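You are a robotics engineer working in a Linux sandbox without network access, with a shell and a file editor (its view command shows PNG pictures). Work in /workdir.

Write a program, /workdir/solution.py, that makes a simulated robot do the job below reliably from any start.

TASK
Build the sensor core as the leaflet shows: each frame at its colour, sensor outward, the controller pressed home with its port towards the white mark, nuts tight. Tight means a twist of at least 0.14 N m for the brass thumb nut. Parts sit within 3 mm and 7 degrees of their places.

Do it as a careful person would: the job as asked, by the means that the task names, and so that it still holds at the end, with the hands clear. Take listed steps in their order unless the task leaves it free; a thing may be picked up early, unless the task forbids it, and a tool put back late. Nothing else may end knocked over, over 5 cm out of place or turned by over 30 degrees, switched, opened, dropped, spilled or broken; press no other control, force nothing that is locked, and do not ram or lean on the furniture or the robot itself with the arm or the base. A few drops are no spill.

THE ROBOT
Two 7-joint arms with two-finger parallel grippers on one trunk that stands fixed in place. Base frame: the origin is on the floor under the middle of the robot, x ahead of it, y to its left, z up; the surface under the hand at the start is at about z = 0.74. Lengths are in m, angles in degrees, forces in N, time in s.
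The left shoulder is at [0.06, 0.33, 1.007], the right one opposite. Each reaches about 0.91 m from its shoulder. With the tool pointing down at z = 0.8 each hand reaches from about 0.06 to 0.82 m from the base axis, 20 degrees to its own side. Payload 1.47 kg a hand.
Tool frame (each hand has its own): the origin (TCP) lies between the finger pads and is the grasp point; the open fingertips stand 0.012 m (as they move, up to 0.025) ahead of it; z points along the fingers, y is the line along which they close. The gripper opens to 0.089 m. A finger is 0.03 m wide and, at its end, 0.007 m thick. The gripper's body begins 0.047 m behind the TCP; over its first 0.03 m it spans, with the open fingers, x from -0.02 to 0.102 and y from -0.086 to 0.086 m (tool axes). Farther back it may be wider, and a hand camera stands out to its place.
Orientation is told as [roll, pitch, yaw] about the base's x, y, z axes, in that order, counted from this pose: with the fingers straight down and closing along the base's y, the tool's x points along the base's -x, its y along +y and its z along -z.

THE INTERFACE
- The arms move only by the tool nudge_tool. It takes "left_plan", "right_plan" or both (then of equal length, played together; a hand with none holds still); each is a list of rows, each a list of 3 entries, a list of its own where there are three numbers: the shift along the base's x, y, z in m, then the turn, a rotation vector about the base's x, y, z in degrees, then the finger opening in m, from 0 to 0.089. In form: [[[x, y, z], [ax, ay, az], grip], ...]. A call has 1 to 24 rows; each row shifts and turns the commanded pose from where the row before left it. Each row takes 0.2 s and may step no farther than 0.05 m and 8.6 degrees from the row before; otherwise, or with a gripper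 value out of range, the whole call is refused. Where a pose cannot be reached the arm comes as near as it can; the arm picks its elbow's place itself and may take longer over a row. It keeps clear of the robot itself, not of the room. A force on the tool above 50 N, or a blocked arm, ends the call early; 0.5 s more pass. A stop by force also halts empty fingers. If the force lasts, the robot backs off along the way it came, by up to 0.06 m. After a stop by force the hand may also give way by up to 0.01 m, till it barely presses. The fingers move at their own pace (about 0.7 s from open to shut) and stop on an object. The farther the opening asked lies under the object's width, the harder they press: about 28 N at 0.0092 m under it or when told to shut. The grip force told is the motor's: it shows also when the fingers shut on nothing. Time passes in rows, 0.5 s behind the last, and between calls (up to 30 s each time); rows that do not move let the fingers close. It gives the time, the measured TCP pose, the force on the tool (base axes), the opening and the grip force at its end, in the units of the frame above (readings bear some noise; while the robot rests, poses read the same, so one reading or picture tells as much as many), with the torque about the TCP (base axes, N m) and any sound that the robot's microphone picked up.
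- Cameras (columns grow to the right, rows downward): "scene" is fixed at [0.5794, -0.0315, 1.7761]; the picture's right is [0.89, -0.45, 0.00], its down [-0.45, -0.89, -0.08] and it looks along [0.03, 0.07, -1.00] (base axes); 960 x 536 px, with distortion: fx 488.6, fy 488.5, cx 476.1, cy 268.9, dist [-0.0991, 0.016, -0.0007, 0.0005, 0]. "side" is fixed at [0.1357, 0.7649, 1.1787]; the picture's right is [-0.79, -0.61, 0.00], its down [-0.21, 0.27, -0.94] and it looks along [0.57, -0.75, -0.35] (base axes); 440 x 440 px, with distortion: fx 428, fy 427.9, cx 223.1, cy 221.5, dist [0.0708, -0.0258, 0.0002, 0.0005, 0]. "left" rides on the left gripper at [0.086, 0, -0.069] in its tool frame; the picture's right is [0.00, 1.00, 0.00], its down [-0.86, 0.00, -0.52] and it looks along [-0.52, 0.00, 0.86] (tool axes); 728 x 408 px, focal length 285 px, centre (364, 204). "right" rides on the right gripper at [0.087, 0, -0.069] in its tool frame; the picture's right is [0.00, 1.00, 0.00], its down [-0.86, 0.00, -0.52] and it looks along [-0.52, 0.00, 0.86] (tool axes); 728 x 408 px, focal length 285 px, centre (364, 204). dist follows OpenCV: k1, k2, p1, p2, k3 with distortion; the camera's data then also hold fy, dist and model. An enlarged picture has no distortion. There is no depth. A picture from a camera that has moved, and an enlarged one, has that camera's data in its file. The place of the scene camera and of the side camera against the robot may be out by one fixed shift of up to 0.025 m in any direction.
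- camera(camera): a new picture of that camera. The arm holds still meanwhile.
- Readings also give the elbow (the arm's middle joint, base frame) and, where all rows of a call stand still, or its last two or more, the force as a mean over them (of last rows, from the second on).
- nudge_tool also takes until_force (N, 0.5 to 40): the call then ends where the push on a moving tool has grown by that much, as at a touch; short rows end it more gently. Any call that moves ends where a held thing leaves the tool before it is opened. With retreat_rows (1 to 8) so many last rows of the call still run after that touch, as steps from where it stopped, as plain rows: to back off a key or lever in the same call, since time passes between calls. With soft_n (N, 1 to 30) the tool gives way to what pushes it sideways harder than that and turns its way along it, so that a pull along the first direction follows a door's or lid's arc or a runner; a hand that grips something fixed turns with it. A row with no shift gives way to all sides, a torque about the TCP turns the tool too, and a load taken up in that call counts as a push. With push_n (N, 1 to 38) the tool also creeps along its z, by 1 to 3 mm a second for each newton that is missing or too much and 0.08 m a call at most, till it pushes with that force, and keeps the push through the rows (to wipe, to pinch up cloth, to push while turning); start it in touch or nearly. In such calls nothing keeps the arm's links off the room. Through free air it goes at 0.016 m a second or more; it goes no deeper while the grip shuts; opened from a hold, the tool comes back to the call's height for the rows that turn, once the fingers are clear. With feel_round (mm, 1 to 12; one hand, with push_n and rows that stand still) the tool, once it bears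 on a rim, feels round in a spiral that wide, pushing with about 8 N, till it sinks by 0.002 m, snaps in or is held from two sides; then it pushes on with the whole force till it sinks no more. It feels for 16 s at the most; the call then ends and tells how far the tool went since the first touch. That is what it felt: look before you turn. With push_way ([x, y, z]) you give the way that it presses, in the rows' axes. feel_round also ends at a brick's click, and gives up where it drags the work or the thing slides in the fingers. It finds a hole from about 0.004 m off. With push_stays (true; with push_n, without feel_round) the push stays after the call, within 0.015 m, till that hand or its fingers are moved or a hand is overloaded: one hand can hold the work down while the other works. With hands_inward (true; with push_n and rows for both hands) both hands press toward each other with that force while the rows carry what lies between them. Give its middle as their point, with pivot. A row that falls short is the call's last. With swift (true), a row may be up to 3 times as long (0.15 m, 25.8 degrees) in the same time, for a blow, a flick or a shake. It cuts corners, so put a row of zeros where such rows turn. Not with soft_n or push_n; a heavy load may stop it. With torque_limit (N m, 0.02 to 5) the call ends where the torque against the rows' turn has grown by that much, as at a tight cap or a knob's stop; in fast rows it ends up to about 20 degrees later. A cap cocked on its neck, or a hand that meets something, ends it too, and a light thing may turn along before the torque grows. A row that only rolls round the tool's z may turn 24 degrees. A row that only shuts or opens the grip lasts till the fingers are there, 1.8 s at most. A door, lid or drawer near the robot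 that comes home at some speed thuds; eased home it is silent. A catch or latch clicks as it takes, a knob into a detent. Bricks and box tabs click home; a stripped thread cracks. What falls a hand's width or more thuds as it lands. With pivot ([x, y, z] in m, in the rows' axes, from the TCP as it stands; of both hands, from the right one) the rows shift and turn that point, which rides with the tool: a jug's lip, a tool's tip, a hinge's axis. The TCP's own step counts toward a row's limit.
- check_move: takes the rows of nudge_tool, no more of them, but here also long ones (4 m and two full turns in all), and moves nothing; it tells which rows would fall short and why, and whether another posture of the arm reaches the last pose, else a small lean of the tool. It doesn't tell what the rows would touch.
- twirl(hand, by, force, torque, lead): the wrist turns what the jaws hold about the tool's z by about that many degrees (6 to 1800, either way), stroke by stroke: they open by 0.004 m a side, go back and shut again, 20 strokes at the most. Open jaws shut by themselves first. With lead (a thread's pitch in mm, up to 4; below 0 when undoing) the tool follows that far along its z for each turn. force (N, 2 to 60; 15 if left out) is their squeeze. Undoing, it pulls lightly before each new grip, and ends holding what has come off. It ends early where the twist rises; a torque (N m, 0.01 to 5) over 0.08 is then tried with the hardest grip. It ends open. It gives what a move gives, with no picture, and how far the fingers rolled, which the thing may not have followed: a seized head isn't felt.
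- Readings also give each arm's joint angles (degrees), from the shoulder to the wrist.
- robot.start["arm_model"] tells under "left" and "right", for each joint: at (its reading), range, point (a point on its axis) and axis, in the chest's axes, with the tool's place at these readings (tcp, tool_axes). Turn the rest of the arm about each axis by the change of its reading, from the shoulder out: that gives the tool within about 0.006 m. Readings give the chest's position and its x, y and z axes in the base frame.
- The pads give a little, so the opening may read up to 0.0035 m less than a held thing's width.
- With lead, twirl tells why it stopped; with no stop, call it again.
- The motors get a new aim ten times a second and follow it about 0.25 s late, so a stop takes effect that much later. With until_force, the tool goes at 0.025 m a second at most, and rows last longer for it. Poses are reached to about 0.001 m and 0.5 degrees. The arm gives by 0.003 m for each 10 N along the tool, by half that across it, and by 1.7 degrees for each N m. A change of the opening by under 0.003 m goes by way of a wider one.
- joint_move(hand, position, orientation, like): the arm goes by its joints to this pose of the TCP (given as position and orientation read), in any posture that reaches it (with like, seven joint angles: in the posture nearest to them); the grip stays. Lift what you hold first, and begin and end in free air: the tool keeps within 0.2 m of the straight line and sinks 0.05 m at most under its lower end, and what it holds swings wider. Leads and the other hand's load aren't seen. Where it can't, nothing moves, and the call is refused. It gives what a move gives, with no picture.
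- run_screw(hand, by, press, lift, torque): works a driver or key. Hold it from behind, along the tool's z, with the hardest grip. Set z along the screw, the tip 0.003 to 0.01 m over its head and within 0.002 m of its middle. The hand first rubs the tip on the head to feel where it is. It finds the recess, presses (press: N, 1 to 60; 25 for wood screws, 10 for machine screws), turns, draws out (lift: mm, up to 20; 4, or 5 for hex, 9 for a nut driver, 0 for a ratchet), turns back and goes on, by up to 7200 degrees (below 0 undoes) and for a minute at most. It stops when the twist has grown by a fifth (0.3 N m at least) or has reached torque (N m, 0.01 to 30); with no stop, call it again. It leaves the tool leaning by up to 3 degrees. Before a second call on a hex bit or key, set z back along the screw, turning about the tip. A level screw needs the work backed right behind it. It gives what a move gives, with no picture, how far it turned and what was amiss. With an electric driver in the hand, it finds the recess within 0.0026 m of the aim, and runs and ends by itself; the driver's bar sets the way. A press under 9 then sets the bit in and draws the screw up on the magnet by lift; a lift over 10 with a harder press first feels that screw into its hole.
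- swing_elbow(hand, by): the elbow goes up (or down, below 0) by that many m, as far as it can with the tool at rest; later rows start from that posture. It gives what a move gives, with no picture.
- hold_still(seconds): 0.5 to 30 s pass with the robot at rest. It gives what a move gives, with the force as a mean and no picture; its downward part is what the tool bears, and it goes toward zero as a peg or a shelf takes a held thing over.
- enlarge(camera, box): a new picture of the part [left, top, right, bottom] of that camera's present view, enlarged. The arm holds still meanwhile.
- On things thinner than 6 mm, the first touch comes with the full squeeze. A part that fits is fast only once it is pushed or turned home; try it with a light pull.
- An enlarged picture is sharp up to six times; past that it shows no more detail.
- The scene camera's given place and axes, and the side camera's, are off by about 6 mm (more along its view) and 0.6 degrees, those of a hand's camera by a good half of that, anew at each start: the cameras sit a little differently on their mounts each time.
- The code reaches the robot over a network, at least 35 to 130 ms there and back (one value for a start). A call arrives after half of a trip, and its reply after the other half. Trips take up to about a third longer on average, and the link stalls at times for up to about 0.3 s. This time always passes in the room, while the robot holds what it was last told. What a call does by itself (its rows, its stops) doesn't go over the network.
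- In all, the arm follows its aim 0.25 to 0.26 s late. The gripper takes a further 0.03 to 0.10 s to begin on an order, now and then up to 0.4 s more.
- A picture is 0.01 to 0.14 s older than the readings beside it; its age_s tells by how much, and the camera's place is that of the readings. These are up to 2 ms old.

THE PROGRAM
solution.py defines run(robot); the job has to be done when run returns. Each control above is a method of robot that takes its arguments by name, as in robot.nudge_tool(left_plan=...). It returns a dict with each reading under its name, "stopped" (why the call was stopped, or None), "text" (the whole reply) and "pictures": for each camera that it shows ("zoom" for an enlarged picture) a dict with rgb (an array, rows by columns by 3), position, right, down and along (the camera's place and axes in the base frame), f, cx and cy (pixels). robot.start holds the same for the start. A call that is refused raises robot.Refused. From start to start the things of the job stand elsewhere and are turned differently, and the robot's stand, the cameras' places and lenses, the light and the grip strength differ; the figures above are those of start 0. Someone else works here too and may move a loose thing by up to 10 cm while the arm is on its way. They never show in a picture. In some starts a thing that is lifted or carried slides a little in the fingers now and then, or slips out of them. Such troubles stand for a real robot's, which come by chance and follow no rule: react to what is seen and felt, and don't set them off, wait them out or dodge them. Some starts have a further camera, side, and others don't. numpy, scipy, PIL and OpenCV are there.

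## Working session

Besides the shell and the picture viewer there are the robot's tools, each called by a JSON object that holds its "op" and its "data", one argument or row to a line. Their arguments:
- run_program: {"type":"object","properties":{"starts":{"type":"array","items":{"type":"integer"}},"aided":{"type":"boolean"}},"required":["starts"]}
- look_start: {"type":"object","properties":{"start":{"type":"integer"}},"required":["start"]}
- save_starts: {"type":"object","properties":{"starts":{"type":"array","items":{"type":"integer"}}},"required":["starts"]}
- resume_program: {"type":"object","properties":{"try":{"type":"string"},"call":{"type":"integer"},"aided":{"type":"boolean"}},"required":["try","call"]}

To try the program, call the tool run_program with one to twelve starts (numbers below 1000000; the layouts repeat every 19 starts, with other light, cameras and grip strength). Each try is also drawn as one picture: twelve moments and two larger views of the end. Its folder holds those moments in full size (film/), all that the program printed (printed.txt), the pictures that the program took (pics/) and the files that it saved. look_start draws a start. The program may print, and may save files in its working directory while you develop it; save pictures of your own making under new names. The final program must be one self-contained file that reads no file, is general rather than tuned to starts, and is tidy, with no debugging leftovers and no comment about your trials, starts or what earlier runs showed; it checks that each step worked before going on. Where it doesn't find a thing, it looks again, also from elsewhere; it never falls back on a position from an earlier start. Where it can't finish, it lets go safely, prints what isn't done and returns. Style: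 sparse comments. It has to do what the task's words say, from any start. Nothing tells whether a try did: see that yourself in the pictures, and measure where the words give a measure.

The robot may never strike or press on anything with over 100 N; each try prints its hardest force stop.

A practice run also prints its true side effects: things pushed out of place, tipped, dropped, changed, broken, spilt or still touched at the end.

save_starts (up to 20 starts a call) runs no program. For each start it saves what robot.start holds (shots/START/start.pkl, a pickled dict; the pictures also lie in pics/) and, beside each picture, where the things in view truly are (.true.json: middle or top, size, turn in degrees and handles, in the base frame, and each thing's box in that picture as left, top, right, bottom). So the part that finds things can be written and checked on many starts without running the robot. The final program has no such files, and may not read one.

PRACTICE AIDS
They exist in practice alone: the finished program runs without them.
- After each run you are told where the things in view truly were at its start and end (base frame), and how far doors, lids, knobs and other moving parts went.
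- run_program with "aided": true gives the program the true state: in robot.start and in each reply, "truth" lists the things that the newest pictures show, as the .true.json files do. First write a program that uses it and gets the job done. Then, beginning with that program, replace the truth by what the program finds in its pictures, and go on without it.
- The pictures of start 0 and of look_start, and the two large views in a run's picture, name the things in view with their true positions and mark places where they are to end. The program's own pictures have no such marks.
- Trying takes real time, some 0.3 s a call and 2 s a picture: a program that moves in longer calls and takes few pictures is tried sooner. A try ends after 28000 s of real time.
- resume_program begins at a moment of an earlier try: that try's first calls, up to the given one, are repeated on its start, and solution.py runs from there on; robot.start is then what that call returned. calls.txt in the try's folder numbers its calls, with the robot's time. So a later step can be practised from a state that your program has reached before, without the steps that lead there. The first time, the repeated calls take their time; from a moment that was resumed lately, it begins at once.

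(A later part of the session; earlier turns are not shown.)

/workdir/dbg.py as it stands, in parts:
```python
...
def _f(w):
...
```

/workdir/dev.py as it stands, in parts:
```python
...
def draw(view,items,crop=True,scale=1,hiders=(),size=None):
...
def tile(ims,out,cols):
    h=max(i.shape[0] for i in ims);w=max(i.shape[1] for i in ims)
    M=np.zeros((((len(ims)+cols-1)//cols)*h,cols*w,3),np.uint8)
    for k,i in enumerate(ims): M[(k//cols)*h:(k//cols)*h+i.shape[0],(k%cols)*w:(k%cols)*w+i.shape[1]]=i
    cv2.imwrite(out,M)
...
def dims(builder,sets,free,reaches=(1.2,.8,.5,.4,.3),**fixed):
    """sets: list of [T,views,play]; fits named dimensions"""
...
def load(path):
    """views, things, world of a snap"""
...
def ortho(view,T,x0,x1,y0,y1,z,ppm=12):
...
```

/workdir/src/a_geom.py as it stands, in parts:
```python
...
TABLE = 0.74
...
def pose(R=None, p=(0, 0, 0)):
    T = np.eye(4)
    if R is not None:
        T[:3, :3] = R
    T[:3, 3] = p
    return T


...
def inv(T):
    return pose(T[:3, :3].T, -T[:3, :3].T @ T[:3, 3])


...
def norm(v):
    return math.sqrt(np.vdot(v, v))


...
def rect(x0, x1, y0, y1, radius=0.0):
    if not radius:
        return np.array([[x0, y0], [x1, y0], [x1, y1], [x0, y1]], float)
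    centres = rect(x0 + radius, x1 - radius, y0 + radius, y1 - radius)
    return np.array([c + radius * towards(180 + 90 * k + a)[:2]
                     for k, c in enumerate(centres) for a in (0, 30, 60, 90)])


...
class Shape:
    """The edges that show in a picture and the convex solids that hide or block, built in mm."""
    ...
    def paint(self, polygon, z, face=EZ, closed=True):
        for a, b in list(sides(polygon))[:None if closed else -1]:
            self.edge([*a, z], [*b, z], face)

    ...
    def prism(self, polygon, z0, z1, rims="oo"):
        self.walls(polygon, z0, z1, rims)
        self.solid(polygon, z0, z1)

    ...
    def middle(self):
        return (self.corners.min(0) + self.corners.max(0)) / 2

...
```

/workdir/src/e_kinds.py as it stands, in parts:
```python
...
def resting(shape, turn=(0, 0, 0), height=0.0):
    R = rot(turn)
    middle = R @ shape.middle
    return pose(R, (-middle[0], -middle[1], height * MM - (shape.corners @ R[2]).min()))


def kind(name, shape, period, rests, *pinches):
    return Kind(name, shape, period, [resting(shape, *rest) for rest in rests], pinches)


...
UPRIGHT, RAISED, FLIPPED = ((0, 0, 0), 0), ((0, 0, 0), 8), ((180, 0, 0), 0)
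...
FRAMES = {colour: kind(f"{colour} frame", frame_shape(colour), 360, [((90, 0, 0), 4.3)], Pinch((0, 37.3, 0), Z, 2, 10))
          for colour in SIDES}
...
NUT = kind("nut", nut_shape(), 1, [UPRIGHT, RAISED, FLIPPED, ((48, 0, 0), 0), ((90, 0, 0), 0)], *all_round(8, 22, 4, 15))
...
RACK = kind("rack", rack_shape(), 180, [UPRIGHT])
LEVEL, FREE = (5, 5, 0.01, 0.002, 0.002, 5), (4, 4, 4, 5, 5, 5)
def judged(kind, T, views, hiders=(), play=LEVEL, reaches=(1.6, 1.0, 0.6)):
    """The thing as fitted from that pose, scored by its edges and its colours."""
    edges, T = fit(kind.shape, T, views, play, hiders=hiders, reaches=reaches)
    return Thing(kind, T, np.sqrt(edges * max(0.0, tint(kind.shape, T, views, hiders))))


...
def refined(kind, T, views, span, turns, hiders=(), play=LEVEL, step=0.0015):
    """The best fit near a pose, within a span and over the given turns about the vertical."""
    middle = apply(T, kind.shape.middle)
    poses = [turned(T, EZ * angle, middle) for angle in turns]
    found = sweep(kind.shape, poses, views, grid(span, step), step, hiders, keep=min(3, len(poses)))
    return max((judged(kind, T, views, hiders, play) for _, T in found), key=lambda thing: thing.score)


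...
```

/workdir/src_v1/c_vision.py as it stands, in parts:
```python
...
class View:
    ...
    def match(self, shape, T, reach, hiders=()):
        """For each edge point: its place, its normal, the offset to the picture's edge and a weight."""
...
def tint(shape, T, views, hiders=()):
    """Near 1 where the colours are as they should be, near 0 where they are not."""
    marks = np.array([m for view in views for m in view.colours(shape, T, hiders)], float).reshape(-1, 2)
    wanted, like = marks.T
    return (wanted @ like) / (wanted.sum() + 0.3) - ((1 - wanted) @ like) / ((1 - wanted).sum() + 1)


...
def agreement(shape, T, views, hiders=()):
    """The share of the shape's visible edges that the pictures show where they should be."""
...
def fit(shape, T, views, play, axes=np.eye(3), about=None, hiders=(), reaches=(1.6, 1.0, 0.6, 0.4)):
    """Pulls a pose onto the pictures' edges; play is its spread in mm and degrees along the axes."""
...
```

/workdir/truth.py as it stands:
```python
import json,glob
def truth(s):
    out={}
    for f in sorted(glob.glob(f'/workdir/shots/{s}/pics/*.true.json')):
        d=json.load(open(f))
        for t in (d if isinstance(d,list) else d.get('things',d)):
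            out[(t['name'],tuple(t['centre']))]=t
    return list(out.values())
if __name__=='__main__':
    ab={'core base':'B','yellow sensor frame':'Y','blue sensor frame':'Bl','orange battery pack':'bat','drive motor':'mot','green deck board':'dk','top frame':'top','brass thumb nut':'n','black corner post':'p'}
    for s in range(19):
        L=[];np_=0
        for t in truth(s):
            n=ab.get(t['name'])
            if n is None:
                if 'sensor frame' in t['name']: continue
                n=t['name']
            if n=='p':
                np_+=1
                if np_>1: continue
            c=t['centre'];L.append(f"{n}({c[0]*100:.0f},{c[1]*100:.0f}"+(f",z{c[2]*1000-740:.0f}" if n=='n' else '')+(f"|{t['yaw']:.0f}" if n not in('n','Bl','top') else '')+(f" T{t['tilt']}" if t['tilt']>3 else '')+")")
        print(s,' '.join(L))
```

```bash
cd /workdir && python3 - <<'E'
import ast,glob
for s in (1,7,15,12,9,2):
    print('==',s)
    for l in open(f'runs/018_start{s}/poses.txt'):
        if "'twirl'" in l[:30]:
            c,k,r,kw=ast.literal_eval(l);h=kw['hand']
            print(c,h[0],kw['by'],round(r['time']),r[h+'_position'],r[h+'_ft_force'],r[h+'_torque'],r[h+'_finger_gap'],(r['stopped'] or '')[-22:])
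E
grep -h -i "twirl" runs/018_start7/calls.txt | head -3 | cut -c1-400
```

```text
== 1
923 r 900 1369 [0.5961, -0.0471, 0.8682] [-0.6, 0.3, -0.3] [0.0, 0.02, -0.02] 0.0323 
924 r 900 1426 [0.5961, -0.0462, 0.8667] [-0.1, 0.6, 0.3] [-0.02, -0.03, -0.02] 0.0323 
925 r 720 1478 [0.5967, -0.0468, 0.8662] [0.4, 0.4, -0.2] [0.0, -0.02, 0.02] 0.0334 o the torque asked for
967 r 900 1588 [0.5216, 0.0088, 0.8691] [0.1, 0.1, 0.5] [0.01, -0.02, 0.01] 0.0325 
968 r 900 1653 [0.5211, 0.0089, 0.8679] [0.2, -0.1, 0.8] [0.01, 0.0, 0.01] 0.0325 
969 r 720 1696 [0.5217, 0.0092, 0.8669] [0.2, 0.4, 0.4] [-0.02, 0.0, -0.01] 0.0325 o the torque asked for
1011 r 900 1816 [0.4661, -0.0665, 0.8689] [0.2, 0.4, 0.5] [0.02, 0.03, 0.02] 0.0321 
1012 r 900 1873 [0.4654, -0.0667, 0.8666] [-0.2, 0.2, 0.3] [0.03, 0.04, -0.04] 0.0321 
1013 r 720 1910 [0.4651, -0.0674, 0.8652] [0.8, 0.2, 0.6] [-0.01, -0.01, -0.02] 0.0331 lip, at about 0.21 N m
1037 r 900 1977 [0.4644, -0.0676, 0.864] [0.5, -0.2, 0.4] [0.0, 0.0, -0.02] 0.0322 o the torque asked for
1103 r 900 2125 [0.5405, -0.1231, 0.8683] [0.3, -0.2, -0.7] [0.0, 0.01, 0.02] 0.0321 
1104 r 900 2183 [0.5398, -0.1232, 0.8671] [0.1, -0.5, 0.9] [0.01, -0.01, 0.0] 0.0321 
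1105 r 720 2234 [0.5397, -0.1232, 0.8666] [-0.4, -0.4, -0.5] [-0.02, -0.02, 0.0] 0.0321 o the torque asked for
== 7
777 r 900 1166 [0.6183, -0.0474, 0.8683] [-0.1, 0.7, 0.2] [0.02, 0.02, 0.01] 0.0325 
778 r 900 1224 [0.6183, -0.0472, 0.8665] [1.0, -0.1, -0.8] [-0.01, -0.02, -0.01] 0.0325 
779 r 720 1268 [0.6181, -0.0476, 0.867] [-1.5, -0.1, -0.1] [0.0, -0.01, -0.01] 0.0325 lip, at about 0.21 N m
800 r 900 1372 [0.6197, -0.0476, 0.8632] [0.5, -0.4, -0.2] [0.02, 0.01, 0.0] 0.0325 
801 r 900 1385 [0.6192, -0.0475, 0.8632] [-0.5, 0.8, 0.6] [-0.02, 0.01, -0.02] 0.0325 o the torque asked for
854 r 900 1506 [0.6221, 0.0468, 0.8685] [1.0, -0.3, -0.3] [0.02, 0.02, 0.01] 0.0324 
855 r 900 1563 [0.6223, 0.048, 0.8666] [-0.6, -0.1, 0.2] [-0.01, 0.05, 0.01] 0.0324 
856 r 720 1633 [0.6223, 0.0479, 0.8658] [0.1, -0.3, 0.2] [-0.02, 0.02, -0.01] 0.0324 o the torque asked for
904 r 900 1751 [0.529, 0.0518, 0.867] [-0.4, -0.4, -0.9] [0.0, 0.01, -0.03] 0.0325 
905 r 900 1816 [0.529, 0.0521, 0.864] [0.2, 0.3, 0.8] [-0.02, 0.01, -0.01] 0.0325 
906 r 720 1878 [0.5289, 0.0521, 0.8625] [0.0, -1.0, -0.4] [0.04, -0.02, 0.0] 0.0325 
907 r 540 1946 [0.5282, 0.0519, 0.86] [-0.3, -0.5, -0.2] [0.0, 0.02, 0.0] 0.032 o the torque asked for
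952 r 900 2057 [0.5243, -0.0424, 0.8683] [-0.4, -0.1, -0.4] [-0.04, 0.01, 0.0] 0.0325 
953 r 900 2114 [0.5234, -0.0424, 0.8662] [-0.1, -0.2, 0.8] [0.0, 0.05, 0.02] 0.0325 
954 r 720 2160 [0.5241, -0.0432, 0.8651] [0.6, 0.6, -0.3] [-0.03, -0.02, 0.01] 0.0325 o the torque asked for
== 15
766 r 900 1150 [0.5407, 0.0559, 0.8681] [-0.4, 0.3, -0.2] [0.0, 0.02, 0.02] 0.0323 
767 r 900 1208 [0.5411, 0.0558, 0.8656] [-0.1, -0.6, 0.4] [0.0, 0.01, 0.03] 0.0323 
768 r 720 1254 [0.5401, 0.0559, 0.8649] [0.7, 0.2, 0.5] [0.0, 0.0, 0.0] 0.0328 lip, at about 0.21 N m
788 l 900 1346 [0.5406, 0.0552, 0.8641] [0.2, 0.5, 0.3] [0.04, 0.05, -0.02] 0.0324 
789 l 900 1420 [0.5415, 0.0547, 0.8639] [-0.5, 0.6, 0.8] [-0.02, -0.02, -0.03] 0.0324 o the torque asked for
855 l 900 1556 [0.5391, 0.1475, 0.8684] [0.4, -0.1, 0.3] [-0.03, 0.04, -0.04] 0.0325 
856 l 900 1614 [0.5389, 0.1481, 0.8667] [0.3, 0.7, 0.6] [0.04, 0.01, 0.01] 0.0325 
857 l 720 1660 [0.5387, 0.1482, 0.8666] [0.2, -0.7, 0.1] [0.03, 0.03, 0.03] 0.0325 o the torque asked for
907 l 900 1790 [0.4445, 0.1458, 0.8682] [0.4, -0.3, -0.6] [-0.06, 0.01, -0.02] 0.0322 
908 l 900 1848 [0.4438, 0.1458, 0.8669] [-0.6, -0.1, 0.5] [0.02, -0.01, -0.02] 0.0322 
909 l 720 1910 [0.4436, 0.1451, 0.8662] [-0.7, 0.1, 0.4] [0.02, -0.02, -0.03] 0.0322 
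910 l 540 1954 [0.4433, 0.1457, 0.8666] [-0.2, -0.1, 0.0] [-0.02, 0.01, -0.02] 0.0322 
930 l 900 2024 [0.4424, 0.1456, 0.8649] [0.9, 0.0, 0.2] [0.01, 0.03, -0.01] 0.0323 o the torque asked for
972 l 900 2149 [0.4462, 0.0514, 0.8677] [-0.5, 0.3, -0.3] [0.04, -0.01, 0.02] 0.0327 
973 l 900 2207 [0.4446, 0.052, 0.8657] [0.5, -0.6, 0.4] [0.03, 0.0, -0.03] 0.0327 
974 l 720 2244 [0.4437, 0.0524, 0.8658] [0.4, -0.1, 1.3] [0.02, -0.01, 0.02] 0.0327 o the torque asked for
== 12
749 r 900 1146 [0.5369, 0.0236, 0.8696] [0.3, -0.2, 0.5] [-0.01, 0.0, 0.02] 0.0322 
750 r 900 1204 [0.5361, 0.0226, 0.8683] [-0.2, 0.7, -0.9] [0.02, 0.03, -0.03] 0.0322 
751 r 720 1270 [0.536, 0.0225, 0.8671] [-0.5, -0.3, 0.1] [0.0, 0.04, -0.01] 0.033 o the torque asked for
817 r 900 1421 [0.558, 0.1147, 0.8694] [0.1, -0.6, 0.0] [-0.02, 0.02, 0.01] 0.0326 
818 r 900 1487 [0.5574, 0.1144, 0.8668] [-0.6, -0.2, -0.5] [0.0, 0.0, 0.0] 0.0326 
819 r 720 1546 [0.5574, 0.1149, 0.8663] [0.3, -0.5, -0.9] [-0.02, -0.01, 0.0] 0.0329 lip, at about 0.17 N m
838 l 900 1636 [0.5582, 0.1161, 0.8648] [0.7, -0.2, -0.1] [0.01, 0.02, 0.0] 0.033 
839 l 900 1710 [0.558, 0.1174, 0.8656] [0.0, 0.6, -0.3] [0.01, -0.02, 0.02] 0.0333 lip, at about 0.19 N m
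858 l 900 1796 [0.5575, 0.1158, 0.8654] [-0.5, -0.6, 0.8] [0.0, 0.0, 0.0] 0.033 
859 l 900 1854 [0.5575, 0.1157, 0.8651] [0.5, -0.4, -0.7] [0.01, 0.0, 0.0] 0.033 
860 l 720 1912 [0.5581, 0.1166, 0.8656] [0.1, 0.8, -0.9] [-0.03, 0.01, -0.03] 0.0324 
861 l 540 1974 [0.5584, 0.1171, 0.8661] [-0.5, 0.9, 0.1] [-0.02, -0.01, 0.0] 0.0327 
== 9
890 r 900 1292 [0.5703, 0.1076, 0.8684] [0.2, -0.5, -0.5] [0.0, 0.01, -0.01] 0.0327 
891 r 900 1358 [0.5712, 0.1083, 0.8662] [-0.6, -0.4, -0.7] [-0.03, -0.04, 0.02] 0.0323 
892 r 720 1395 [0.5708, 0.1085, 0.8651] [-0.7, 0.3, 0.0] [-0.01, 0.01, -0.02] 0.0323 o the torque asked for
960 l 900 1572 [0.4797, 0.0805, 0.8686] [0.4, 0.3, -0.2] [-0.02, 0.03, -0.01] 0.0322 
961 l 900 1630 [0.4788, 0.0815, 0.8663] [0.1, 0.0, -0.4] [0.01, 0.01, 0.0] 0.0322 
962 l 720 1666 [0.4781, 0.0814, 0.8655] [0.4, 0.1, 0.1] [0.0, -0.01, 0.01] 0.0322 lip, at about 0.21 N m
== 2
783 r 900 1163 [0.5833, 0.0457, 0.8692] [-0.8, 0.3, -0.4] [0.02, 0.0, 0.02] 0.0324 
784 r 900 1221 [0.583, 0.0451, 0.868] [-0.3, 0.3, 0.3] [0.03, 0.0, 0.03] 0.0324 
785 r 720 1263 [0.5834, 0.0447, 0.8677] [-0.1, 0.4, 0.7] [0.04, 0.01, -0.02] 0.0324 o the torque asked for
829 r 900 1372 [0.5477, 0.1327, 0.8684] [0.8, -0.2, 0.2] [-0.01, -0.03, -0.06] 0.0319 
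830 r 900 1428 [0.5482, 0.133, 0.8657] [0.1, 0.0, 0.2] [0.0, 0.0, -0.03] 0.0326 
831 r 720 1480 [0.5469, 0.1343, 0.8642] [0.4, 0.1, 0.3] [0.02, -0.01, 0.03] 0.0326 o the torque asked for
875 r 900 1592 [0.4608, 0.0972, 0.8655] [0.4, -0.7, 0.0] [0.01, -0.05, 0.0] 0.0319 
876 r 900 1658 [0.4605, 0.0978, 0.8655] [0.8, -0.2, 0.0] [0.0, 0.01, -0.02] 0.0319 
877 r 720 1706 [0.4604, 0.098, 0.8659] [0.4, 0.4, -0.2] [0.03, 0.01, -0.03] 0.0319 
878 r 540 1744 [0.4607, 0.0976, 0.8677] [0.1, -0.5, -0.3] [0.02, 0.02, 0.0] 0.033 
898 l 900 1824 [0.4597, 0.0995, 0.8672] [-0.3, 0.3, -0.2] [0.0, -0.01, -0.01] 0.0338 
899 l 900 1890 [0.4576, 0.0969, 0.8698] [-0.1, 0.6, 0.5] [-0.02, 0.02, -0.02] 0.0279 
900 l 720 1892 [0.4568, 0.0976, 0.8724] [0.3, -0.6, 0.0] [-0.02, 0.0, 0.0] 0.0001 shut, and hold nothing
971 l 900 2069 [0.4567, 0.0921, 0.8674] [0.2, -0.1, 1.1] [0.0, 0.0, 0.01] 0.0323 
972 l 900 2127 [0.4572, 0.092, 0.8648] [0.1, -1.0, 0.0] [0.0, 0.03, 0.03] 0.0323 
973 l 720 2170 [0.4565, 0.0923, 0.8643] [0.3, 0.0, 0.2] [-0.02, 0.03, 0.02] 0.0323 o the torque asked for
1209 r 900 2555 [0.4951, 0.0058, 0.866] [-0.2, 0.1, 0.1] [-0.01, 0.02, -0.01] 0.0324 
1210 r 900 2612 [0.4956, 0.0051, 0.8663] [0.0, 0.3, 0.6] [0.0, 0.03, -0.01] 0.0324 
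1211 r 720 2659 [0.4962, 0.0064, 0.8666] [-0.6, -0.8, 0.0] [0.02, 0.01, 0.0] 0.0324 
1212 r 540 2701 [0.4954, 0.0065, 0.8665] [0.9, 0.1, -0.3] [-0.05, 0.02, 0.01] 0.0324 
777 1166.3 s twirl
778 1223.8 s twirl
779 1268.2 s twirl
```

```bash
cd /workdir && awk '$1>=1666 && $1<=1850' runs/018_start9/log.txt | grep -v "snap\|SOUND" | cut -c1-330 | head -36
```

```text
1666 #962 twirl (478.1,81.4,865.5|-81.5 t179.1) 129 385 it turns too hard, or the strokes slip, at about 0.21 N m
1669 #965 TROUBLE the nut is not tight
1683 #972 located <nut (478.3,80.9,835.4|22.4 t1.4) s0.85> from [<nut (478.2,80.9,834.7|20.9) s0.90> <nut (512.2,101.7,748.0|0.2) s0.70>] was <nut (480.4,81.4,834.7|16.6) s0.91>
1683 #972   off [-2.2 -0.56 0.72] 0.000146 -0.229
1683 #972 grasp left 14 0 w22 (478.1,80.8,864.4|-82.6 t180.0)
1688 #976 before pick 0.776 [0.30 0.23 0.00]
1696 #983 at grasp [0.00 -0.00 -0.00] [0.20 0.03 -0.04] [-0.20 -1.00 0.10]
1697 #984 gripped 21.8 [0.00 0.30 -0.10]
1699 #985 lifted 22 [-1.00 1.4 -8.0]
1701 #987 posture [30.6 6.8 0.02 118.2 0.02 54.9 -12.9] [28.5 6.1 2.2 118.5 -0.30 54.7 -33.8]
1701 #987 short [-0.02 -0.09 -25.6] [0.17 0.62 21.1] [28.5 6.1 2.2 118.5 -0.30 54.7 -33.8] 167 0.432 stopped (left hand): the held thing left the tool; the commanded pose is now the measured one
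1701 #987 TROUBLE the nut slipped out of the fingers
1712 #995 located <nut (480.1,93.7,748.9|-0.6 t2.1) s0.71> from [<nut (480.2,94.2,748.0|-0.6) s0.77> <nut (483.7,101.1,745.9|-26.1 t48.0) s0.76> <nut (482.2,95.7,740.0|-0.5) s0.76>] was <nut (480.7,81.3,887.6|40.5 t0.6) s0.85>
1712 #995   off [-0.44 12.4 -85.8] 0.000444 -0.202
1712 #995 grasp left 161 30 w22 (476.6,106.9,775.8|104.4 t170.0)
1748 #999 before pick 0.121 [-0.12 0.36 -0.00]
1748 #999 TROUBLE the nut is no longer where it was
1760 #1005 located <nut (500.8,104.3,740.4|-0.1 t2.5) s0.42> from [<nut (503.1,108.5,745.9|-30.6 t48.0) s0.72> <nut (497.2,102.4,748.9|-5.2) s0.71> <nut (497.4,102.5,748.0|0.2) s0.71>] was <nut (479.9,93.8,748.9|-0.6) s0.71>
1772 #1012 located <nut (589.8,-128.9,747.9|-2.0 t1.8) s0.90> from [<nut (593.0,-130.4,740.0|-3.7) s0.88> <nut (593.0,-130.4,740.0|0.3) s0.88> <nut (589.7,-128.5,748.0|-1.1) s0.86>] was <nut (587.3,-130.7,740.0|0.3) s0.90>
1772 #1012   off [109.4 -210.1 -86.8] 0.000308 0.354
1772 #1012 grasp right 23 0 w22 (589.7,-128.7,776.9|42.9 t180.0)
1778 #1016 before pick 0.781 [-0.29 -0.02 0.00]
1787 #1020 at grasp [0.00 0.00 -0.00] [0.15 0.14 -0.06] [-0.20 -0.20 -0.10]
1788 #1021 gripped 21.6 [0.40 0.30 0.40]
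1790 #1022 lifted 21.6 [-0.10 0.10 -0.30]
1803 #1031 core 0.18 (526.7,46.8,740.0|22.8) [-12.2 -3.0 0.00]
1803 #1031 TROUBLE the base is no longer where it was
1807 #1032 lifted 21.6 [0.50 -1.1 -0.20]
1816 #1036 core found <base (520.4,57.9,740.0|19.3) s0.78> [0.533]
1819 #1038 refused it found no way there; nothing moved
1821 #1040 short [52.4 147.7 -58.8] [-0.46 0.21 -33.2] [8.5 -5.4 28.3 125.4 3.3 59.0 -47.5] 177 0.518 None
1821 #1040 TROUBLE the right hand did not get there
1823 #1041 lifted 21.6 [0.00 -2.5 -1.6]
1825 #1042 posture [38.4 -2.9 0.00 129.9 0.03 53.0 -90.0] [23.5 -5.4 13.7 124.6 2.3 60.3 -60.2]
1825 #1042 short [-6.8 -0.72 -173.9] [-0.75 -0.31 32.2] [23.5 -5.4 13.7 124.6 2.3 60.3 -60.2] 90 0.359 stopped (left hand): the arm was blocked (arm near the other arm); the commanded pose is now the measured one
1825 #1043 refused it found no way there; nothing moved
```

```bash
cd /workdir && cat > t19.py <<'E'
from dev import *
from dev import _f
import sys,multiprocessing as mp
RESTS=[resting(NUT.shape,*r) for r in (UPRIGHT,FLIPPED,RAISED,((180,0,0),8))]
def job(f):
    views,things,world=load(f)
    if not things or things[0].kind is not NUT or things[0].middle[2]>0.78: return
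    t=things[0];hid=[w.body for w in world if 0.02<norm(w.middle-t.middle)<0.1+w.kind.shape.radius]
    out=[]
    for r in RESTS:
        g=refined(NUT,pose(None,(*t.middle[:2],TABLE))@r,views,0.006,[0],hid,(5,5,.01,.002,.002,5))
        h=judged(NUT,g.T,views,hid,FREE)
        out.append(f"{g.score:.2f}/{h.score:.2f}({(h.T-g.T)[2,3]*1e3:+.1f})")
    return f[9:-10]+' '+_f(t.T)+' '+' '.join(out)
fs=sorted(glob.glob('runs/018_start*/k*_close.pkl'))
with mp.Pool(8) as p:
    for r in p.map(job,fs):
        if r: print(r)
E
nproc; OMP_NUM_THREADS=1 python3 t19.py
```

```text
2
start0/k088 (799.4,-245.6,740.6|-0.4 t0.5) 0.85/0.91(+0.6) 0.58/0.68(+2.0) 0.45/0.47(+0.2) 0.49/0.54(-0.2)
start0/k091 (419.9,-139.7,740.8|121.0 t1.1) 0.89/0.92(+0.8) 0.57/0.74(+3.9) 0.53/0.54(+0.7) 0.56/0.74(-4.1)
start0/k096 (581.7,-229.9,746.2|-89.8 t44.7) 0.56/0.63(+2.6) 0.46/0.44(+1.6) 0.52/0.65(-3.4) 0.53/0.57(-0.9)
start0/k099 (419.6,-140.4,741.3|-1.2 t1.0) 0.85/0.92(+1.3) 0.57/0.74(+4.3) 0.46/0.50(+1.6) 0.48/0.73(-3.3)
start0/k102 (447.6,92.7,747.6|97.9 t91.6) 0.29/0.27(-0.9) 0.25/0.27(+0.4) 0.28/0.33(-3.7) 0.26/0.28(-0.7)
start0/k104 (469.3,-78.6,740.6|0.4 t0.7) 0.89/0.91(+0.5) 0.58/0.74(+3.6) 0.53/0.54(+0.7) 0.57/0.74(-4.1)
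start0/k109 (421.7,-32.3,740.9|-2.6 t1.4) 0.88/0.91(+1.0) 0.60/0.71(+2.0) 0.49/0.78(-5.7) 0.58/0.74(-3.7)
start0/k115 (418.0,-149.6,740.7|0.3 t0.7) 0.89/0.92(+0.7) 0.60/0.74(+3.7) 0.54/0.51(+0.6) 0.55/0.73(-4.1)
start1/k088 (395.1,-254.9,748.6|-0.9 t0.7) 0.60/0.59(-2.0) 0.45/0.44(+1.1) 0.88/0.91(+0.6) 0.58/0.74(+3.6)
start1/k093 (517.1,-325.6,741.1|0.1 t1.5) 0.87/0.92(+1.0) 0.58/0.73(+3.8) 0.49/0.54(-1.6) 0.56/0.75(-3.6)
start1/k098 (408.3,-159.8,749.4|-0.7 t1.0) 0.61/0.60(-1.4) 0.43/0.42(-0.4) 0.82/0.91(+1.4) 0.52/0.73(+4.4)
start1/k108 (570.8,-125.9,743.8|-143.5 t47.9) 0.11/0.12(-0.8) 0.07/0.08(-0.4) 0.00/0.00(+0.2) 0.00/0.00(+2.0)
start1/k110 (611.4,-218.0,741.1|-0.5 t0.4) 0.86/0.91(+1.0) 0.54/0.75(+4.2) 0.46/0.47(+1.6) 0.53/0.73(-3.6)
start12/k077 (689.1,-318.1,740.8|-5.0 t0.5) 0.86/0.90(+0.9) 0.59/0.75(+3.7) 0.52/0.50(+1.2) 0.59/0.60(-0.8)
start12/k082 (533.5,-240.7,746.8|-87.9 t51.0) 0.61/0.61(+0.9) 0.56/0.56(-0.2) 0.51/0.58(-1.8) 0.49/0.56(-0.8)
start12/k085 (439.8,-140.1,741.2|30.5 t2.0) 0.86/0.92(+1.2) 0.58/0.71(+2.5) 0.47/0.55(+1.2) 0.57/0.74(-3.5)
start12/k098 (589.1,73.9,749.5|-1.7 t0.8) 0.35/0.34(+2.1) 0.30/0.31(+0.6) 0.37/0.36(+1.3) 0.31/0.32(+2.1)
start12/k101 (593.4,164.9,749.5|-171.9 t86.0) 0.19/0.20(+2.4) 0.13/0.15(-1.3) 0.20/0.20(-0.7) 0.19/0.20(+0.6)
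start12/k103 (532.9,49.6,748.5|-172.3 t89.6) 0.31/0.31(+0.1) 0.22/0.22(+0.5) 0.25/0.24(-0.5) 0.15/0.25(+1.4)
start12/k105 (533.0,48.6,750.6|-172.8 t90.9) 0.22/0.21(-0.7) 0.27/0.33(+2.2) 0.25/0.20(+2.3) 0.24/0.22(+0.0)
start12/k107 (532.8,49.1,750.3|-173.2 t87.5) 0.18/0.15(+1.6) 0.28/0.18(+0.2) 0.26/0.28(-1.2) 0.26/0.27(-0.0)
start12/k109 (532.9,49.2,750.2|-172.5 t87.4) 0.20/0.39(-2.3) 0.21/0.19(+0.2) 0.21/0.00(+2.7) 0.16/0.14(+0.1)
start14/k080 (451.9,-295.9,740.0|-3.4 t1.0) 0.88/0.88(+0.0) 0.65/0.71(+2.2) 0.48/0.48(+0.3) 0.46/0.53(-1.3)
start14/k085 (590.0,-139.2,748.7|2.7 t1.4) 0.53/0.71(+6.2) 0.42/0.44(+2.2) 0.85/0.87(+0.7) 0.54/0.71(+3.1)
start14/k090 (433.5,-66.8,741.1|-3.0 t1.0) 0.81/0.85(+1.1) 0.55/0.70(+3.2) 0.49/0.78(-6.3) 0.45/0.68(-3.6)
start14/k095 (462.5,-11.1,740.7|-4.0 t1.0) 0.85/0.86(+0.7) 0.58/0.72(+3.0) 0.52/0.52(+0.5) 0.47/0.66(-3.8)
start15/k074 (501.3,-262.9,746.0|-82.3 t46.3) 0.63/0.68(+1.2) 0.45/0.46(+1.8) 0.56/0.60(-1.9) 0.54/0.56(-1.3)
start15/k077 (400.5,-160.0,740.5|-0.8 t1.4) 0.90/0.91(+0.5) 0.60/0.74(+3.4) 0.55/0.70(-3.6) 0.56/0.61(-1.3)
start15/k085 (515.6,-9.0,741.0|-0.5 t0.5) 0.86/0.90(+1.0) 0.59/0.74(+3.7) 0.53/0.67(-2.9) 0.50/0.72(-3.3)
start15/k091 (586.6,-37.6,741.1|2.2 t1.0) 0.88/0.91(+1.0) 0.58/0.75(+3.6) 0.46/0.92(-6.9) 0.55/0.75(-4.0)
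start15/k099 (393.2,85.4,740.4|-1.1 t0.8) 0.84/0.86(+0.4) 0.61/0.68(+1.5) 0.55/0.62(-2.3) 0.54/0.60(-1.3)
start2/k077 (493.3,-240.6,740.2|5.4 t0.6) 0.88/0.89(+0.2) 0.58/0.73(+2.9) 0.47/0.48(+1.0) 0.45/0.72(-4.5)
start2/k082 (519.3,-328.1,740.3|2.4 t1.4) 0.89/0.89(+0.2) 0.60/0.72(+2.6) 0.47/0.49(+1.0) 0.51/0.54(-1.6)
start2/k087 (512.3,-175.0,737.7|0.5 t3.6) 0.69/0.85(-2.3) 0.83/0.84(+0.7) 0.44/0.50(-2.2) 0.38/0.45(+0.5)
start2/k098 (473.2,-61.7,739.8|-1.7 t0.7) 0.88/0.87(-0.3) 0.59/0.74(+2.4) 0.47/0.54(+0.3) 0.54/0.61(-1.6)
start2/k103 (375.8,137.7,737.6|-0.4 t4.6) 0.57/0.71(-2.4) 0.59/0.59(+0.1) 0.47/0.48(+0.0) 0.43/0.54(-2.7)
start2/k108 (420.4,-39.6,737.8|64.7 t4.2) 0.73/0.85(-2.2) 0.84/0.85(+0.7) 0.48/0.49(-0.1) 0.52/0.56(-2.4)
start2/k113 (419.5,-39.5,737.5|-130.1 t4.6) 0.74/0.85(-2.5) 0.84/0.84(+0.1) 0.45/0.50(-2.5) 0.51/0.58(-3.0)
start2/k117 (419.6,-38.9,738.2|38.2 t4.5) 0.74/0.85(-1.9) 0.83/0.84(+0.9) 0.50/0.50(+0.5) 0.51/0.56(-2.2)
start4/k073 (413.2,-105.1,740.5|0.3 t0.7) 0.90/0.90(+0.0) 0.62/0.75(+2.7) 0.49/0.68(-5.1) 0.52/0.54(-1.1)
start4/k078 (470.7,-196.4,740.7|6.6 t0.6) 0.89/0.91(+0.7) 0.57/0.75(+3.4) 0.53/0.49(+0.9) 0.54/0.74(-4.5)
start4/k081 (432.4,-126.8,740.6|0.0 t2.3) 0.87/0.90(+0.6) 0.64/0.71(+1.6) 0.55/0.63(-1.4) 0.51/0.56(-0.5)
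start4/k086 (455.4,-258.0,739.6|0.1 t1.0) 0.90/0.91(-0.4) 0.62/0.74(+2.5) 0.50/0.49(+0.4) 0.48/0.48(+3.0)
start4/k091 (543.3,-184.5,745.5|-87.9 t47.1) 0.61/0.64(+0.6) 0.45/0.49(+0.6) 0.54/0.59(-2.8) 0.52/0.56(-1.9)
start4/k094 (460.2,-118.9,740.7|-0.1 t0.7) 0.88/0.90(+0.7) 0.58/0.74(+3.3) 0.53/0.57(+1.2) 0.55/0.74(-4.7)
start6/k080 (400.6,-159.8,740.6|-3.2 t1.8) 0.87/0.89(+0.7) 0.60/0.72(+3.4) 0.57/0.57(+0.8) 0.56/0.61(-1.1)
start6/k085 (573.3,-138.2,740.6|1.8 t0.9) 0.89/0.92(+0.6) 0.59/0.75(+3.6) 0.53/0.51(+1.1) 0.53/0.74(-4.2)
start6/k090 (447.8,-418.2,740.4|2.9 t0.6) 0.90/0.92(+0.5) 0.64/0.76(+3.4) 0.51/0.55(+0.8) 0.52/0.65(-2.0)
start6/k095 (574.7,-324.9,748.6|-0.6 t1.2) 0.61/0.68(+2.6) 0.44/0.51(+1.6) 0.88/0.90(+0.6) 0.61/0.75(+3.7)
start7/k078 (484.6,-215.4,740.7|-5.1 t1.0) 0.87/0.89(+0.7) 0.55/0.74(+3.6) 0.50/0.47(+1.4) 0.52/0.74(-4.2)
start7/k086 (588.2,-257.6,748.4|1.9 t1.8) 0.62/0.72(+3.4) 0.45/0.40(-0.1) 0.89/0.90(+0.4) 0.58/0.74(+3.2)
start7/k091 (565.3,-114.2,740.3|5.7 t1.6) 0.88/0.90(+0.5) 0.59/0.73(+3.0) 0.56/0.54(+0.8) 0.53/0.68(-3.9)
start7/k096 (479.2,-125.1,740.7|-7.9 t0.3) 0.87/0.89(+0.6) 0.57/0.75(+3.2) 0.53/0.52(+0.9) 0.54/0.74(-4.5)
start8/k107 (405.5,-115.7,741.0|-0.4 t0.5) 0.87/0.90(+1.0) 0.60/0.73(+3.7) 0.54/0.57(+0.6) 0.57/0.72(-3.4)
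start8/k113 (509.2,-265.1,740.5|-5.4 t1.0) 0.90/0.92(+0.5) 0.59/0.73(+3.5) 0.50/0.51(+0.7) 0.55/0.63(-1.9)
start8/k116 (511.2,-266.8,741.1|0.0 t1.9) 0.85/0.87(+1.2) 0.64/0.71(+3.8) 0.64/0.68(-1.6) 0.58/0.71(-3.5)
start8/k121 (536.3,-136.3,748.5|0.1 t1.2) 0.65/0.69(+0.2) 0.45/0.46(-0.1) 0.89/0.90(+0.6) 0.61/0.74(+3.4)
start8/k126 (391.8,-53.6,740.8|0.8 t0.8) 0.88/0.92(+0.8) 0.61/0.75(+3.6) 0.56/0.58(+0.3) 0.58/0.65(-0.9)
start9/k079 (487.4,-300.6,739.8|3.3 t0.4) 0.90/0.90(-0.3) 0.61/0.73(+2.6) 0.49/0.49(+0.2) 0.49/0.55(-1.7)
start9/k084 (682.4,-11.2,740.5|6.6 t0.2) 0.87/0.86(+0.4) 0.63/0.69(+1.4) 0.54/0.64(-3.4) 0.51/0.52(-0.8)
start9/k087 (393.4,-136.0,740.9|0.7 t0.6) 0.88/0.91(+0.8) 0.59/0.74(+3.3) 0.51/0.68(-3.5) 0.55/0.71(-3.2)
start9/k094 (480.1,93.7,748.9|-0.6 t2.1) 0.69/0.70(+1.3) 0.55/0.55(+0.0) 0.73/0.72(+0.5) 0.58/0.58(+0.2)
start9/k097 (500.8,104.3,740.4|-0.1 t2.5) 0.30/0.32(+0.9) 0.00/0.00(+0.8) 0.39/0.41(-0.7) 0.24/0.27(+1.5)
start9/k099 (589.8,-128.9,747.9|-2.0 t1.8) 0.60/0.67(+4.5) 0.47/0.50(+0.5) 0.88/0.89(-0.1) 0.56/0.74(+2.9)
```

```bash
cd /workdir && python3 - <<'E'
import cv2,numpy as np
fs=['start0/k096','start12/k082','start15/k074','start4/k091','start2/k103','start2/k108']
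ims=[cv2.resize(cv2.imread(f'runs/018_{f}_close.jpg'),None,fx=.5,fy=.5,interpolation=cv2.INTER_AREA) for f in fs]
cv2.imwrite('v/a.jpg',np.vstack([np.hstack(ims[i:i+2]) for i in (0,2,4)]))
E
grep -B3 -A6 k091_close runs/018_start4/log.txt | cut -c1-330;  grep -B1 -A3 k096_close runs/018_start0/log.txt | cut -c1-330
```

```text
1669 #851 [real 2629 cpu 82] ==== step nut
1680 #855   snap k090_wide
1684 #858 located <nut (543.3,-184.5,745.5|-87.9 t47.1) s0.87> from [<nut (543.4,-184.4,745.9|-89.1 t48.0) s0.81> <nut (538.9,-185.5,740.0|1.2) s0.70> <nut (538.9,-185.4,740.0|2.4) s0.70>] was <nut (538.7,-185.7,740.0|-2.7) s0.68>
1684 #858   snap k091_close
1684 #858   off [117.2 -272.5 -91.1] 47.1 0.295
1684 #858 grasp right 181 46 w22 (526.7,-184.5,771.0|2.8 t152.0)
1694 #862 before pick 0.697 [0.07 0.23 -0.00]
1694 #862   snap k092_pick
1702 #865 at grasp [0.00 0.00 -0.00] [0.07 -0.19 0.07] [0.60 0.20 0.20]
1704 #866 gripped 21.5 [-0.50 0.10 0.90]
1678 #1125 located <nut (581.7,-229.9,746.2|-89.8 t44.7) s0.87> from [<nut (582.3,-229.9,745.9|-89.8 t48.0) s0.86> <nut (577.6,-231.1,740.0|-4.4) s0.70> <nut (577.6,-231.0,740.0|0.1) s0.68>] was <nut (576.6,-231.2,740.0|-1.5) s0.79>
1678 #1125   snap k096_close
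1678 #1125   off [15.0 -268.8 -90.2] 44.7 0.0564
1678 #1125 grasp right 168 46 w22 (565.4,-229.5,772.0|0.8 t152.0)
1686 #1129 before pick 0.752 [-0.19 -0.22 -0.00]
```

View /workdir/v/a.jpg

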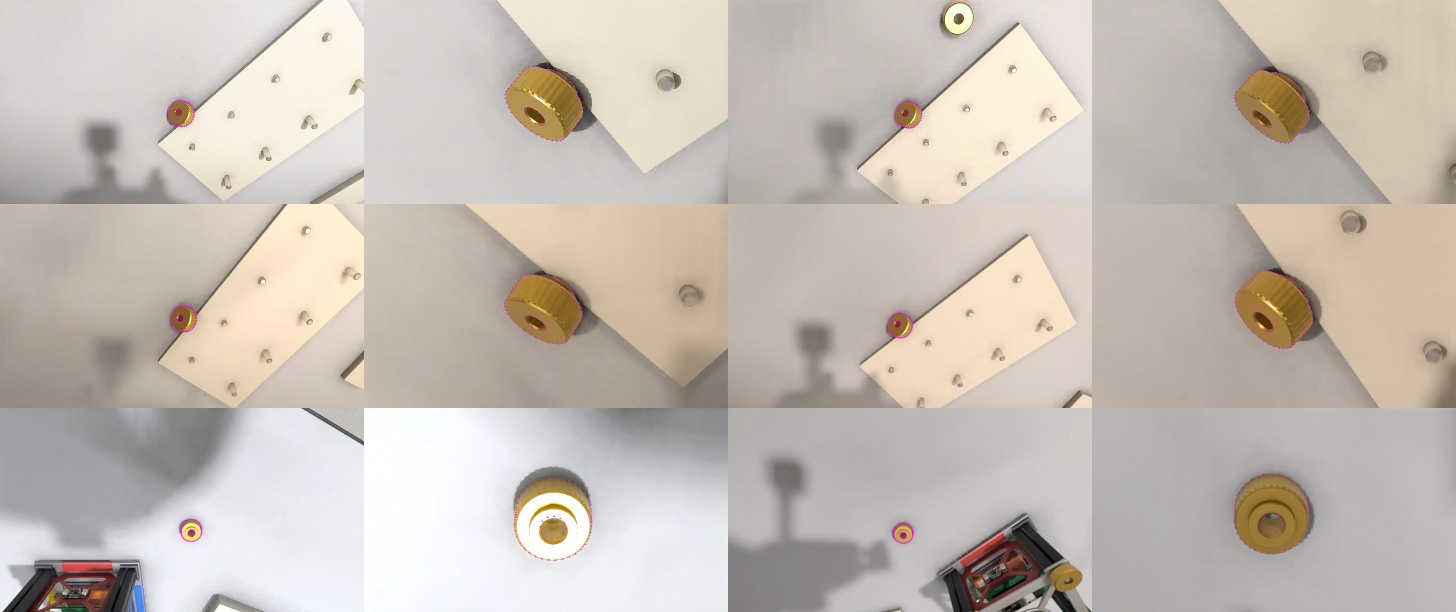

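```bash
cd /workdir && cat > t20.py <<'E'
from dev import *
from dev import _f
ims=[]
for f in ('start2/k103','start2/k108','start2/k087'):
    views,things,world=load(f'runs/018_{f}_close.pkl');t=things[0]
    for r in (UPRIGHT,FLIPPED):
        g=refined(NUT,pose(None,(*t.middle[:2],TABLE))@resting(NUT.shape,*r),views,0.006,[0])
        print(f,r,[round(agreement(NUT.shape,g.T,[v]),2) for v in views],round(tint(NUT.shape,g.T,views),2))
        ims.append(draw(views[1],[g.body],size=(330,330)))
tile(ims[::2]+ims[1::2],'v/a.jpg',3)
E
python3 t20.py
```

```text
start2/k103 ((0, 0, 0), 0) [np.float64(0.61), np.float64(0.4)] 0.63
start2/k103 ((180, 0, 0), 0) [np.float64(0.68), np.float64(0.68)] 0.49
start2/k108 ((0, 0, 0), 0) [np.float64(0.6), np.float64(0.45)] 0.98
start2/k108 ((180, 0, 0), 0) [np.float64(0.63), np.float64(0.78)] 0.98
start2/k087 ((0, 0, 0), 0) [np.float64(0.53), np.float64(0.4)] 0.98
start2/k087 ((180, 0, 0), 0) [np.float64(0.62), np.float64(0.76)] 0.98
```

View /workdir/v/a.jpg

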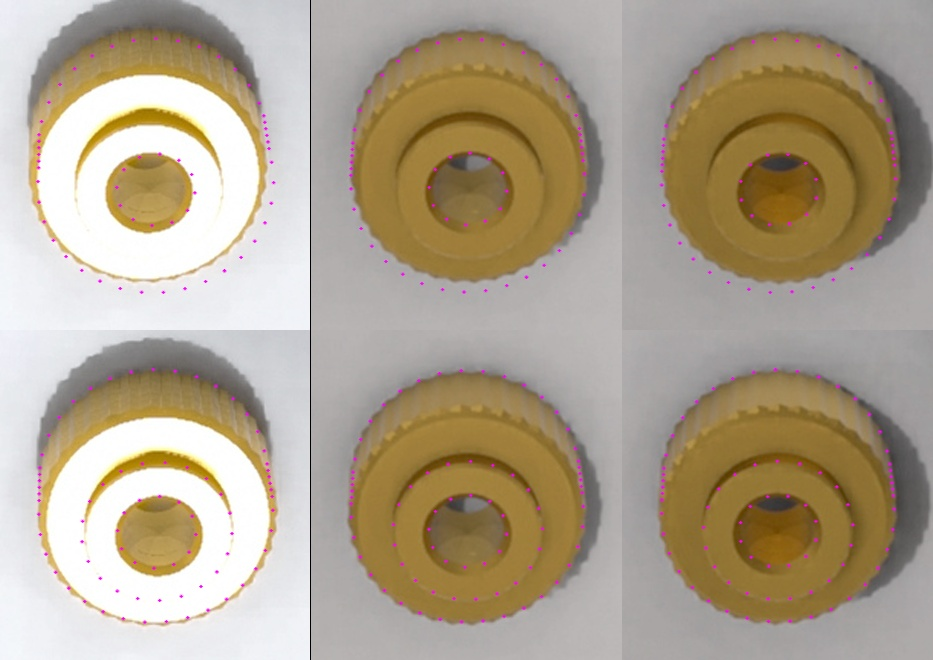

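```bash
cd /workdir && cat > t21.py <<'E'
from dev import *
from dev import _f
def rack2(hx=49,hy=88,h=21.5,sl=38,sw=1.6,y1=22,y2=66,y0=0.0):
    s=Shape(3)
    s.prism(rect(-hx,hx,-hy,hy),0,h,"aa")
    for y in (-y2,-y1,y1,y2): s.paint(rect(-sl,sl,y+y0-sw,y+y0+sw),h)
    return s
sets=[];ims=[]
for s in (0,1,4,6,7,8,14,15):
    for f in sorted(glob.glob(f'runs/018_start{s}/k*_close.pkl')):
        views,things,world=load(f)
        if things[0].kind is FRAMES['yellow']:
            r=[w for w in world if w.kind is RACK][0]
            for v in views: v.hiders+= [things[0].body]+[w.body for w in world if w.seated]
            sc,T=fit(RACK.shape,r.T,views,LEVEL,reaches=(3,2,1.2,.8))
            loc=inv(T)@things[0].T
            print(s,round(sc,2),_f(T),_f(r.T),'frame in rack',_f(loc))
            sets.append([T,views,LEVEL]);ims.append(ortho(views[0],T,-55,55,-95,95,21.5,3))
sh,par=dims(rack2,sets,['hx','hy','h','sl','sw','y1','y2'],reaches=(3,2,1.2,.8,.5,.4))
tile(ims[:4],'v/a.jpg',4)
E
python3 t21.py
```

```text
0 0.44 (597.1,309.0,740.0|10.9) (596.6,309.1,740.0|11.0) frame in rack (0.7,65.8,45.8|0.1 t91.2)
1 0.62 (452.4,154.7,740.0|25.4) (449.8,154.4,740.0|26.4) frame in rack (1.8,67.5,45.5|-178.6 t88.8)
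4 0.4 (555.3,296.5,740.0|152.0) (556.7,296.2,740.0|152.0) frame in rack (-1.1,-65.4,44.6|179.8 t88.9)
6 0.65 (471.2,196.8,740.0|34.8) (471.0,197.7,740.0|34.9) frame in rack (0.9,65.1,45.8|-0.0 t91.2)
7 0.5 (554.2,205.3,740.0|1.9) (554.4,205.4,740.0|1.8) frame in rack (0.9,65.3,45.6|-0.1 t90.9)
8 0.35 (424.1,321.9,740.0|153.3) (423.7,322.2,740.0|153.8) frame in rack (-0.1,-67.8,44.5|0.5 t90.5)
14 0.36 (560.4,365.4,740.0|146.8) (561.3,364.4,740.0|148.0) frame in rack (0.3,-64.4,46.1|-179.1 t91.5)
15 0.5 (520.9,321.1,740.0|3.9) (522.9,322.4,740.0|3.6) frame in rack (1.0,64.9,45.9|-0.1 t91.2)
rack2 {'hx': 50.03, 'hy': 88.05, 'h': 21.91, 'sl': 42.29, 'sw': 1.28, 'y1': 22.03, 'y2': 66.07}
```

View /workdir/v/a.jpg

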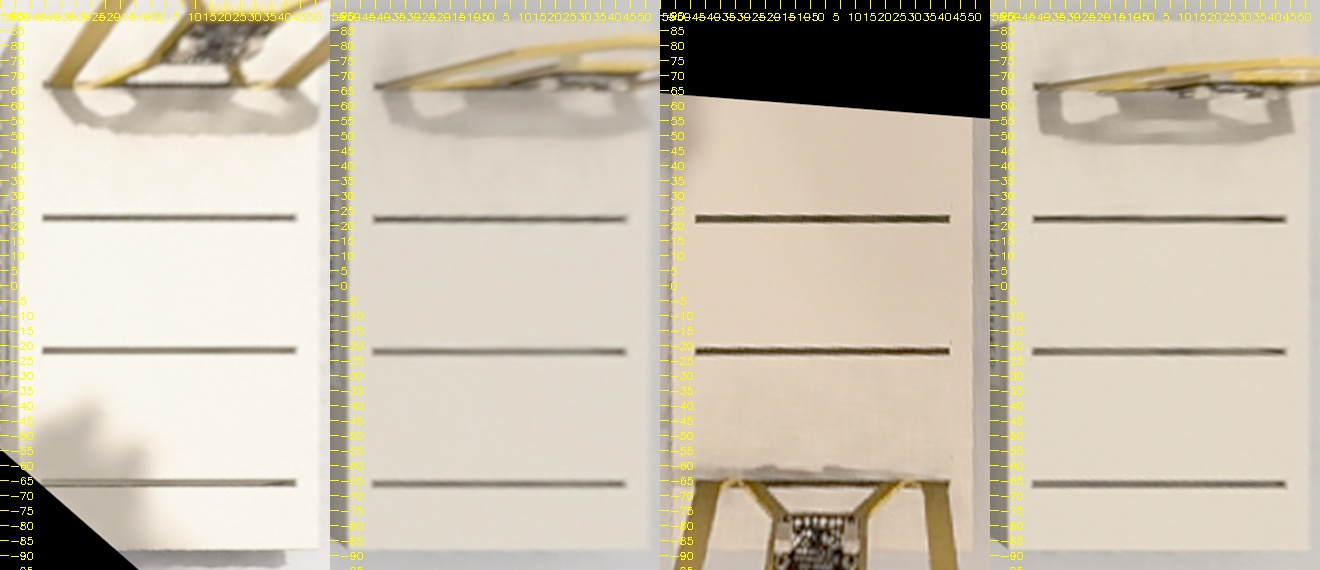

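```bash
cd /workdir && python3 - <<'E'
import re,glob,numpy as np
for f in sorted(glob.glob('runs/01[4-8]_start*/log.txt')):
    for l in open(f):
        m=re.match(r'(\d+) #\d+ located <([a-z ]+) \(([-\d.]+),([-\d.]+),([-\d.]+)\|[^>]*s([\d.]+)>.* was <[a-z ]+ \(([-\d.]+),([-\d.]+),([-\d.]+)\|',l)
        if m:
            a=np.array(list(map(float,m.groups()[2:5])));b=np.array(list(map(float,m.groups()[6:9])))
            if np.hypot(*(a-b)[:2])>14 and float(m[6])>.45: print(f[5:-8],m[1],m[2],a,b,m[6])
        m=re.match(r'(\d+) #\d+ before pick ([\d.]+)',l)
        if m and float(m[2])<.45: print(f[5:-8],l.strip())
        if 'core found' in l and l.count('.')>6: print(f[5:-8],l.strip()[:120])
E
grep -h "heard" runs/018_start*/log.txt | grep SOUND | awk '{print $5}' | sort | uniq -c; grep -h -A2 "SOUND heard: snap" runs/018_start{1,6}/log.txt | cut -c1-120; python3 - <<'E'
import pickle
d=pickle.load(open('/workdir/shots/0/start.pkl','rb'));print(d['arm_model']['left']['range'])
E
```

```text
017_start3 1534 nut [521.6 212.6 740.1] [483.8  90.9 831.5] 0.86
018_start0 662 post [598.4  57.9 748.3] [554.8 129.1 868.4] 0.57
018_start0 667 #434 before pick 0.306 [0.76 0.58 0.00]
018_start1 699 post [ 507.5 -219.8  741.5] [ 542.1 -123.6  867.4] 0.75
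018_start1 1082 #752 before pick 0.433 [0.13 -0.15 -0.00]
018_start1 1143 #798 before pick 0.362 [0.12 -0.19 -0.00]
018_start12 2047 nut [532.9  49.6 748.5] [577.2  91.7 748. ] 0.51
018_start14 723 #500 before pick 0.229 [-0.07 -0.10 0.00]
018_start14 734 #510 before pick 0.319 [-0.52 -0.76 -0.00]
018_start16 1087 #719 before pick 0.333 [0.15 -0.20 -0.00]
018_start4 1234 nut [ 432.4 -126.8  740.6] [ 471.  -196.5  740.7] 0.89
018_start7 131 battery [ 596.4 -460.   739.4] [ 590.1 -473.4  740. ] 0.79
018_start8 1416 #1005 before pick 0.409 [0.22 0.45 0.00]
018_start9 1748 #999 before pick 0.121 [-0.12 0.36 -0.00]
      2 (right
     12 snap
      2 thud
457 #333 SOUND heard: snap [stopped text time chest position chest axes heard pictures]
458 #333   press [-0.13 -0.56 -0.86] [-3.5 2.3 13.9]
459 #334   press [-0.13 -0.66 -1.2] [-6.3 5.3 20.0]
--
446 #284 SOUND heard: snap [stopped text time chest position chest axes heard pictures]
446 #284   plug 5.9 [0.34 0.40] [0.06 0.12 0.17] [-2.1 -1.7 12.0] [-0.02 0.09 0.00]
447 #285   plug 6.1 [0.29 0.40] [0.07 0.02 0.17] [-4.1 -3.0 13.9] [-0.01 0.14 0.03]
[[-175.0, 175.0], [-116.0, 118.0], [-175.0, 175.0], [-3.0, 181.0], [-175.0, 175.0], [-95.0, 178.0], [-175.0, 175.0]]
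```

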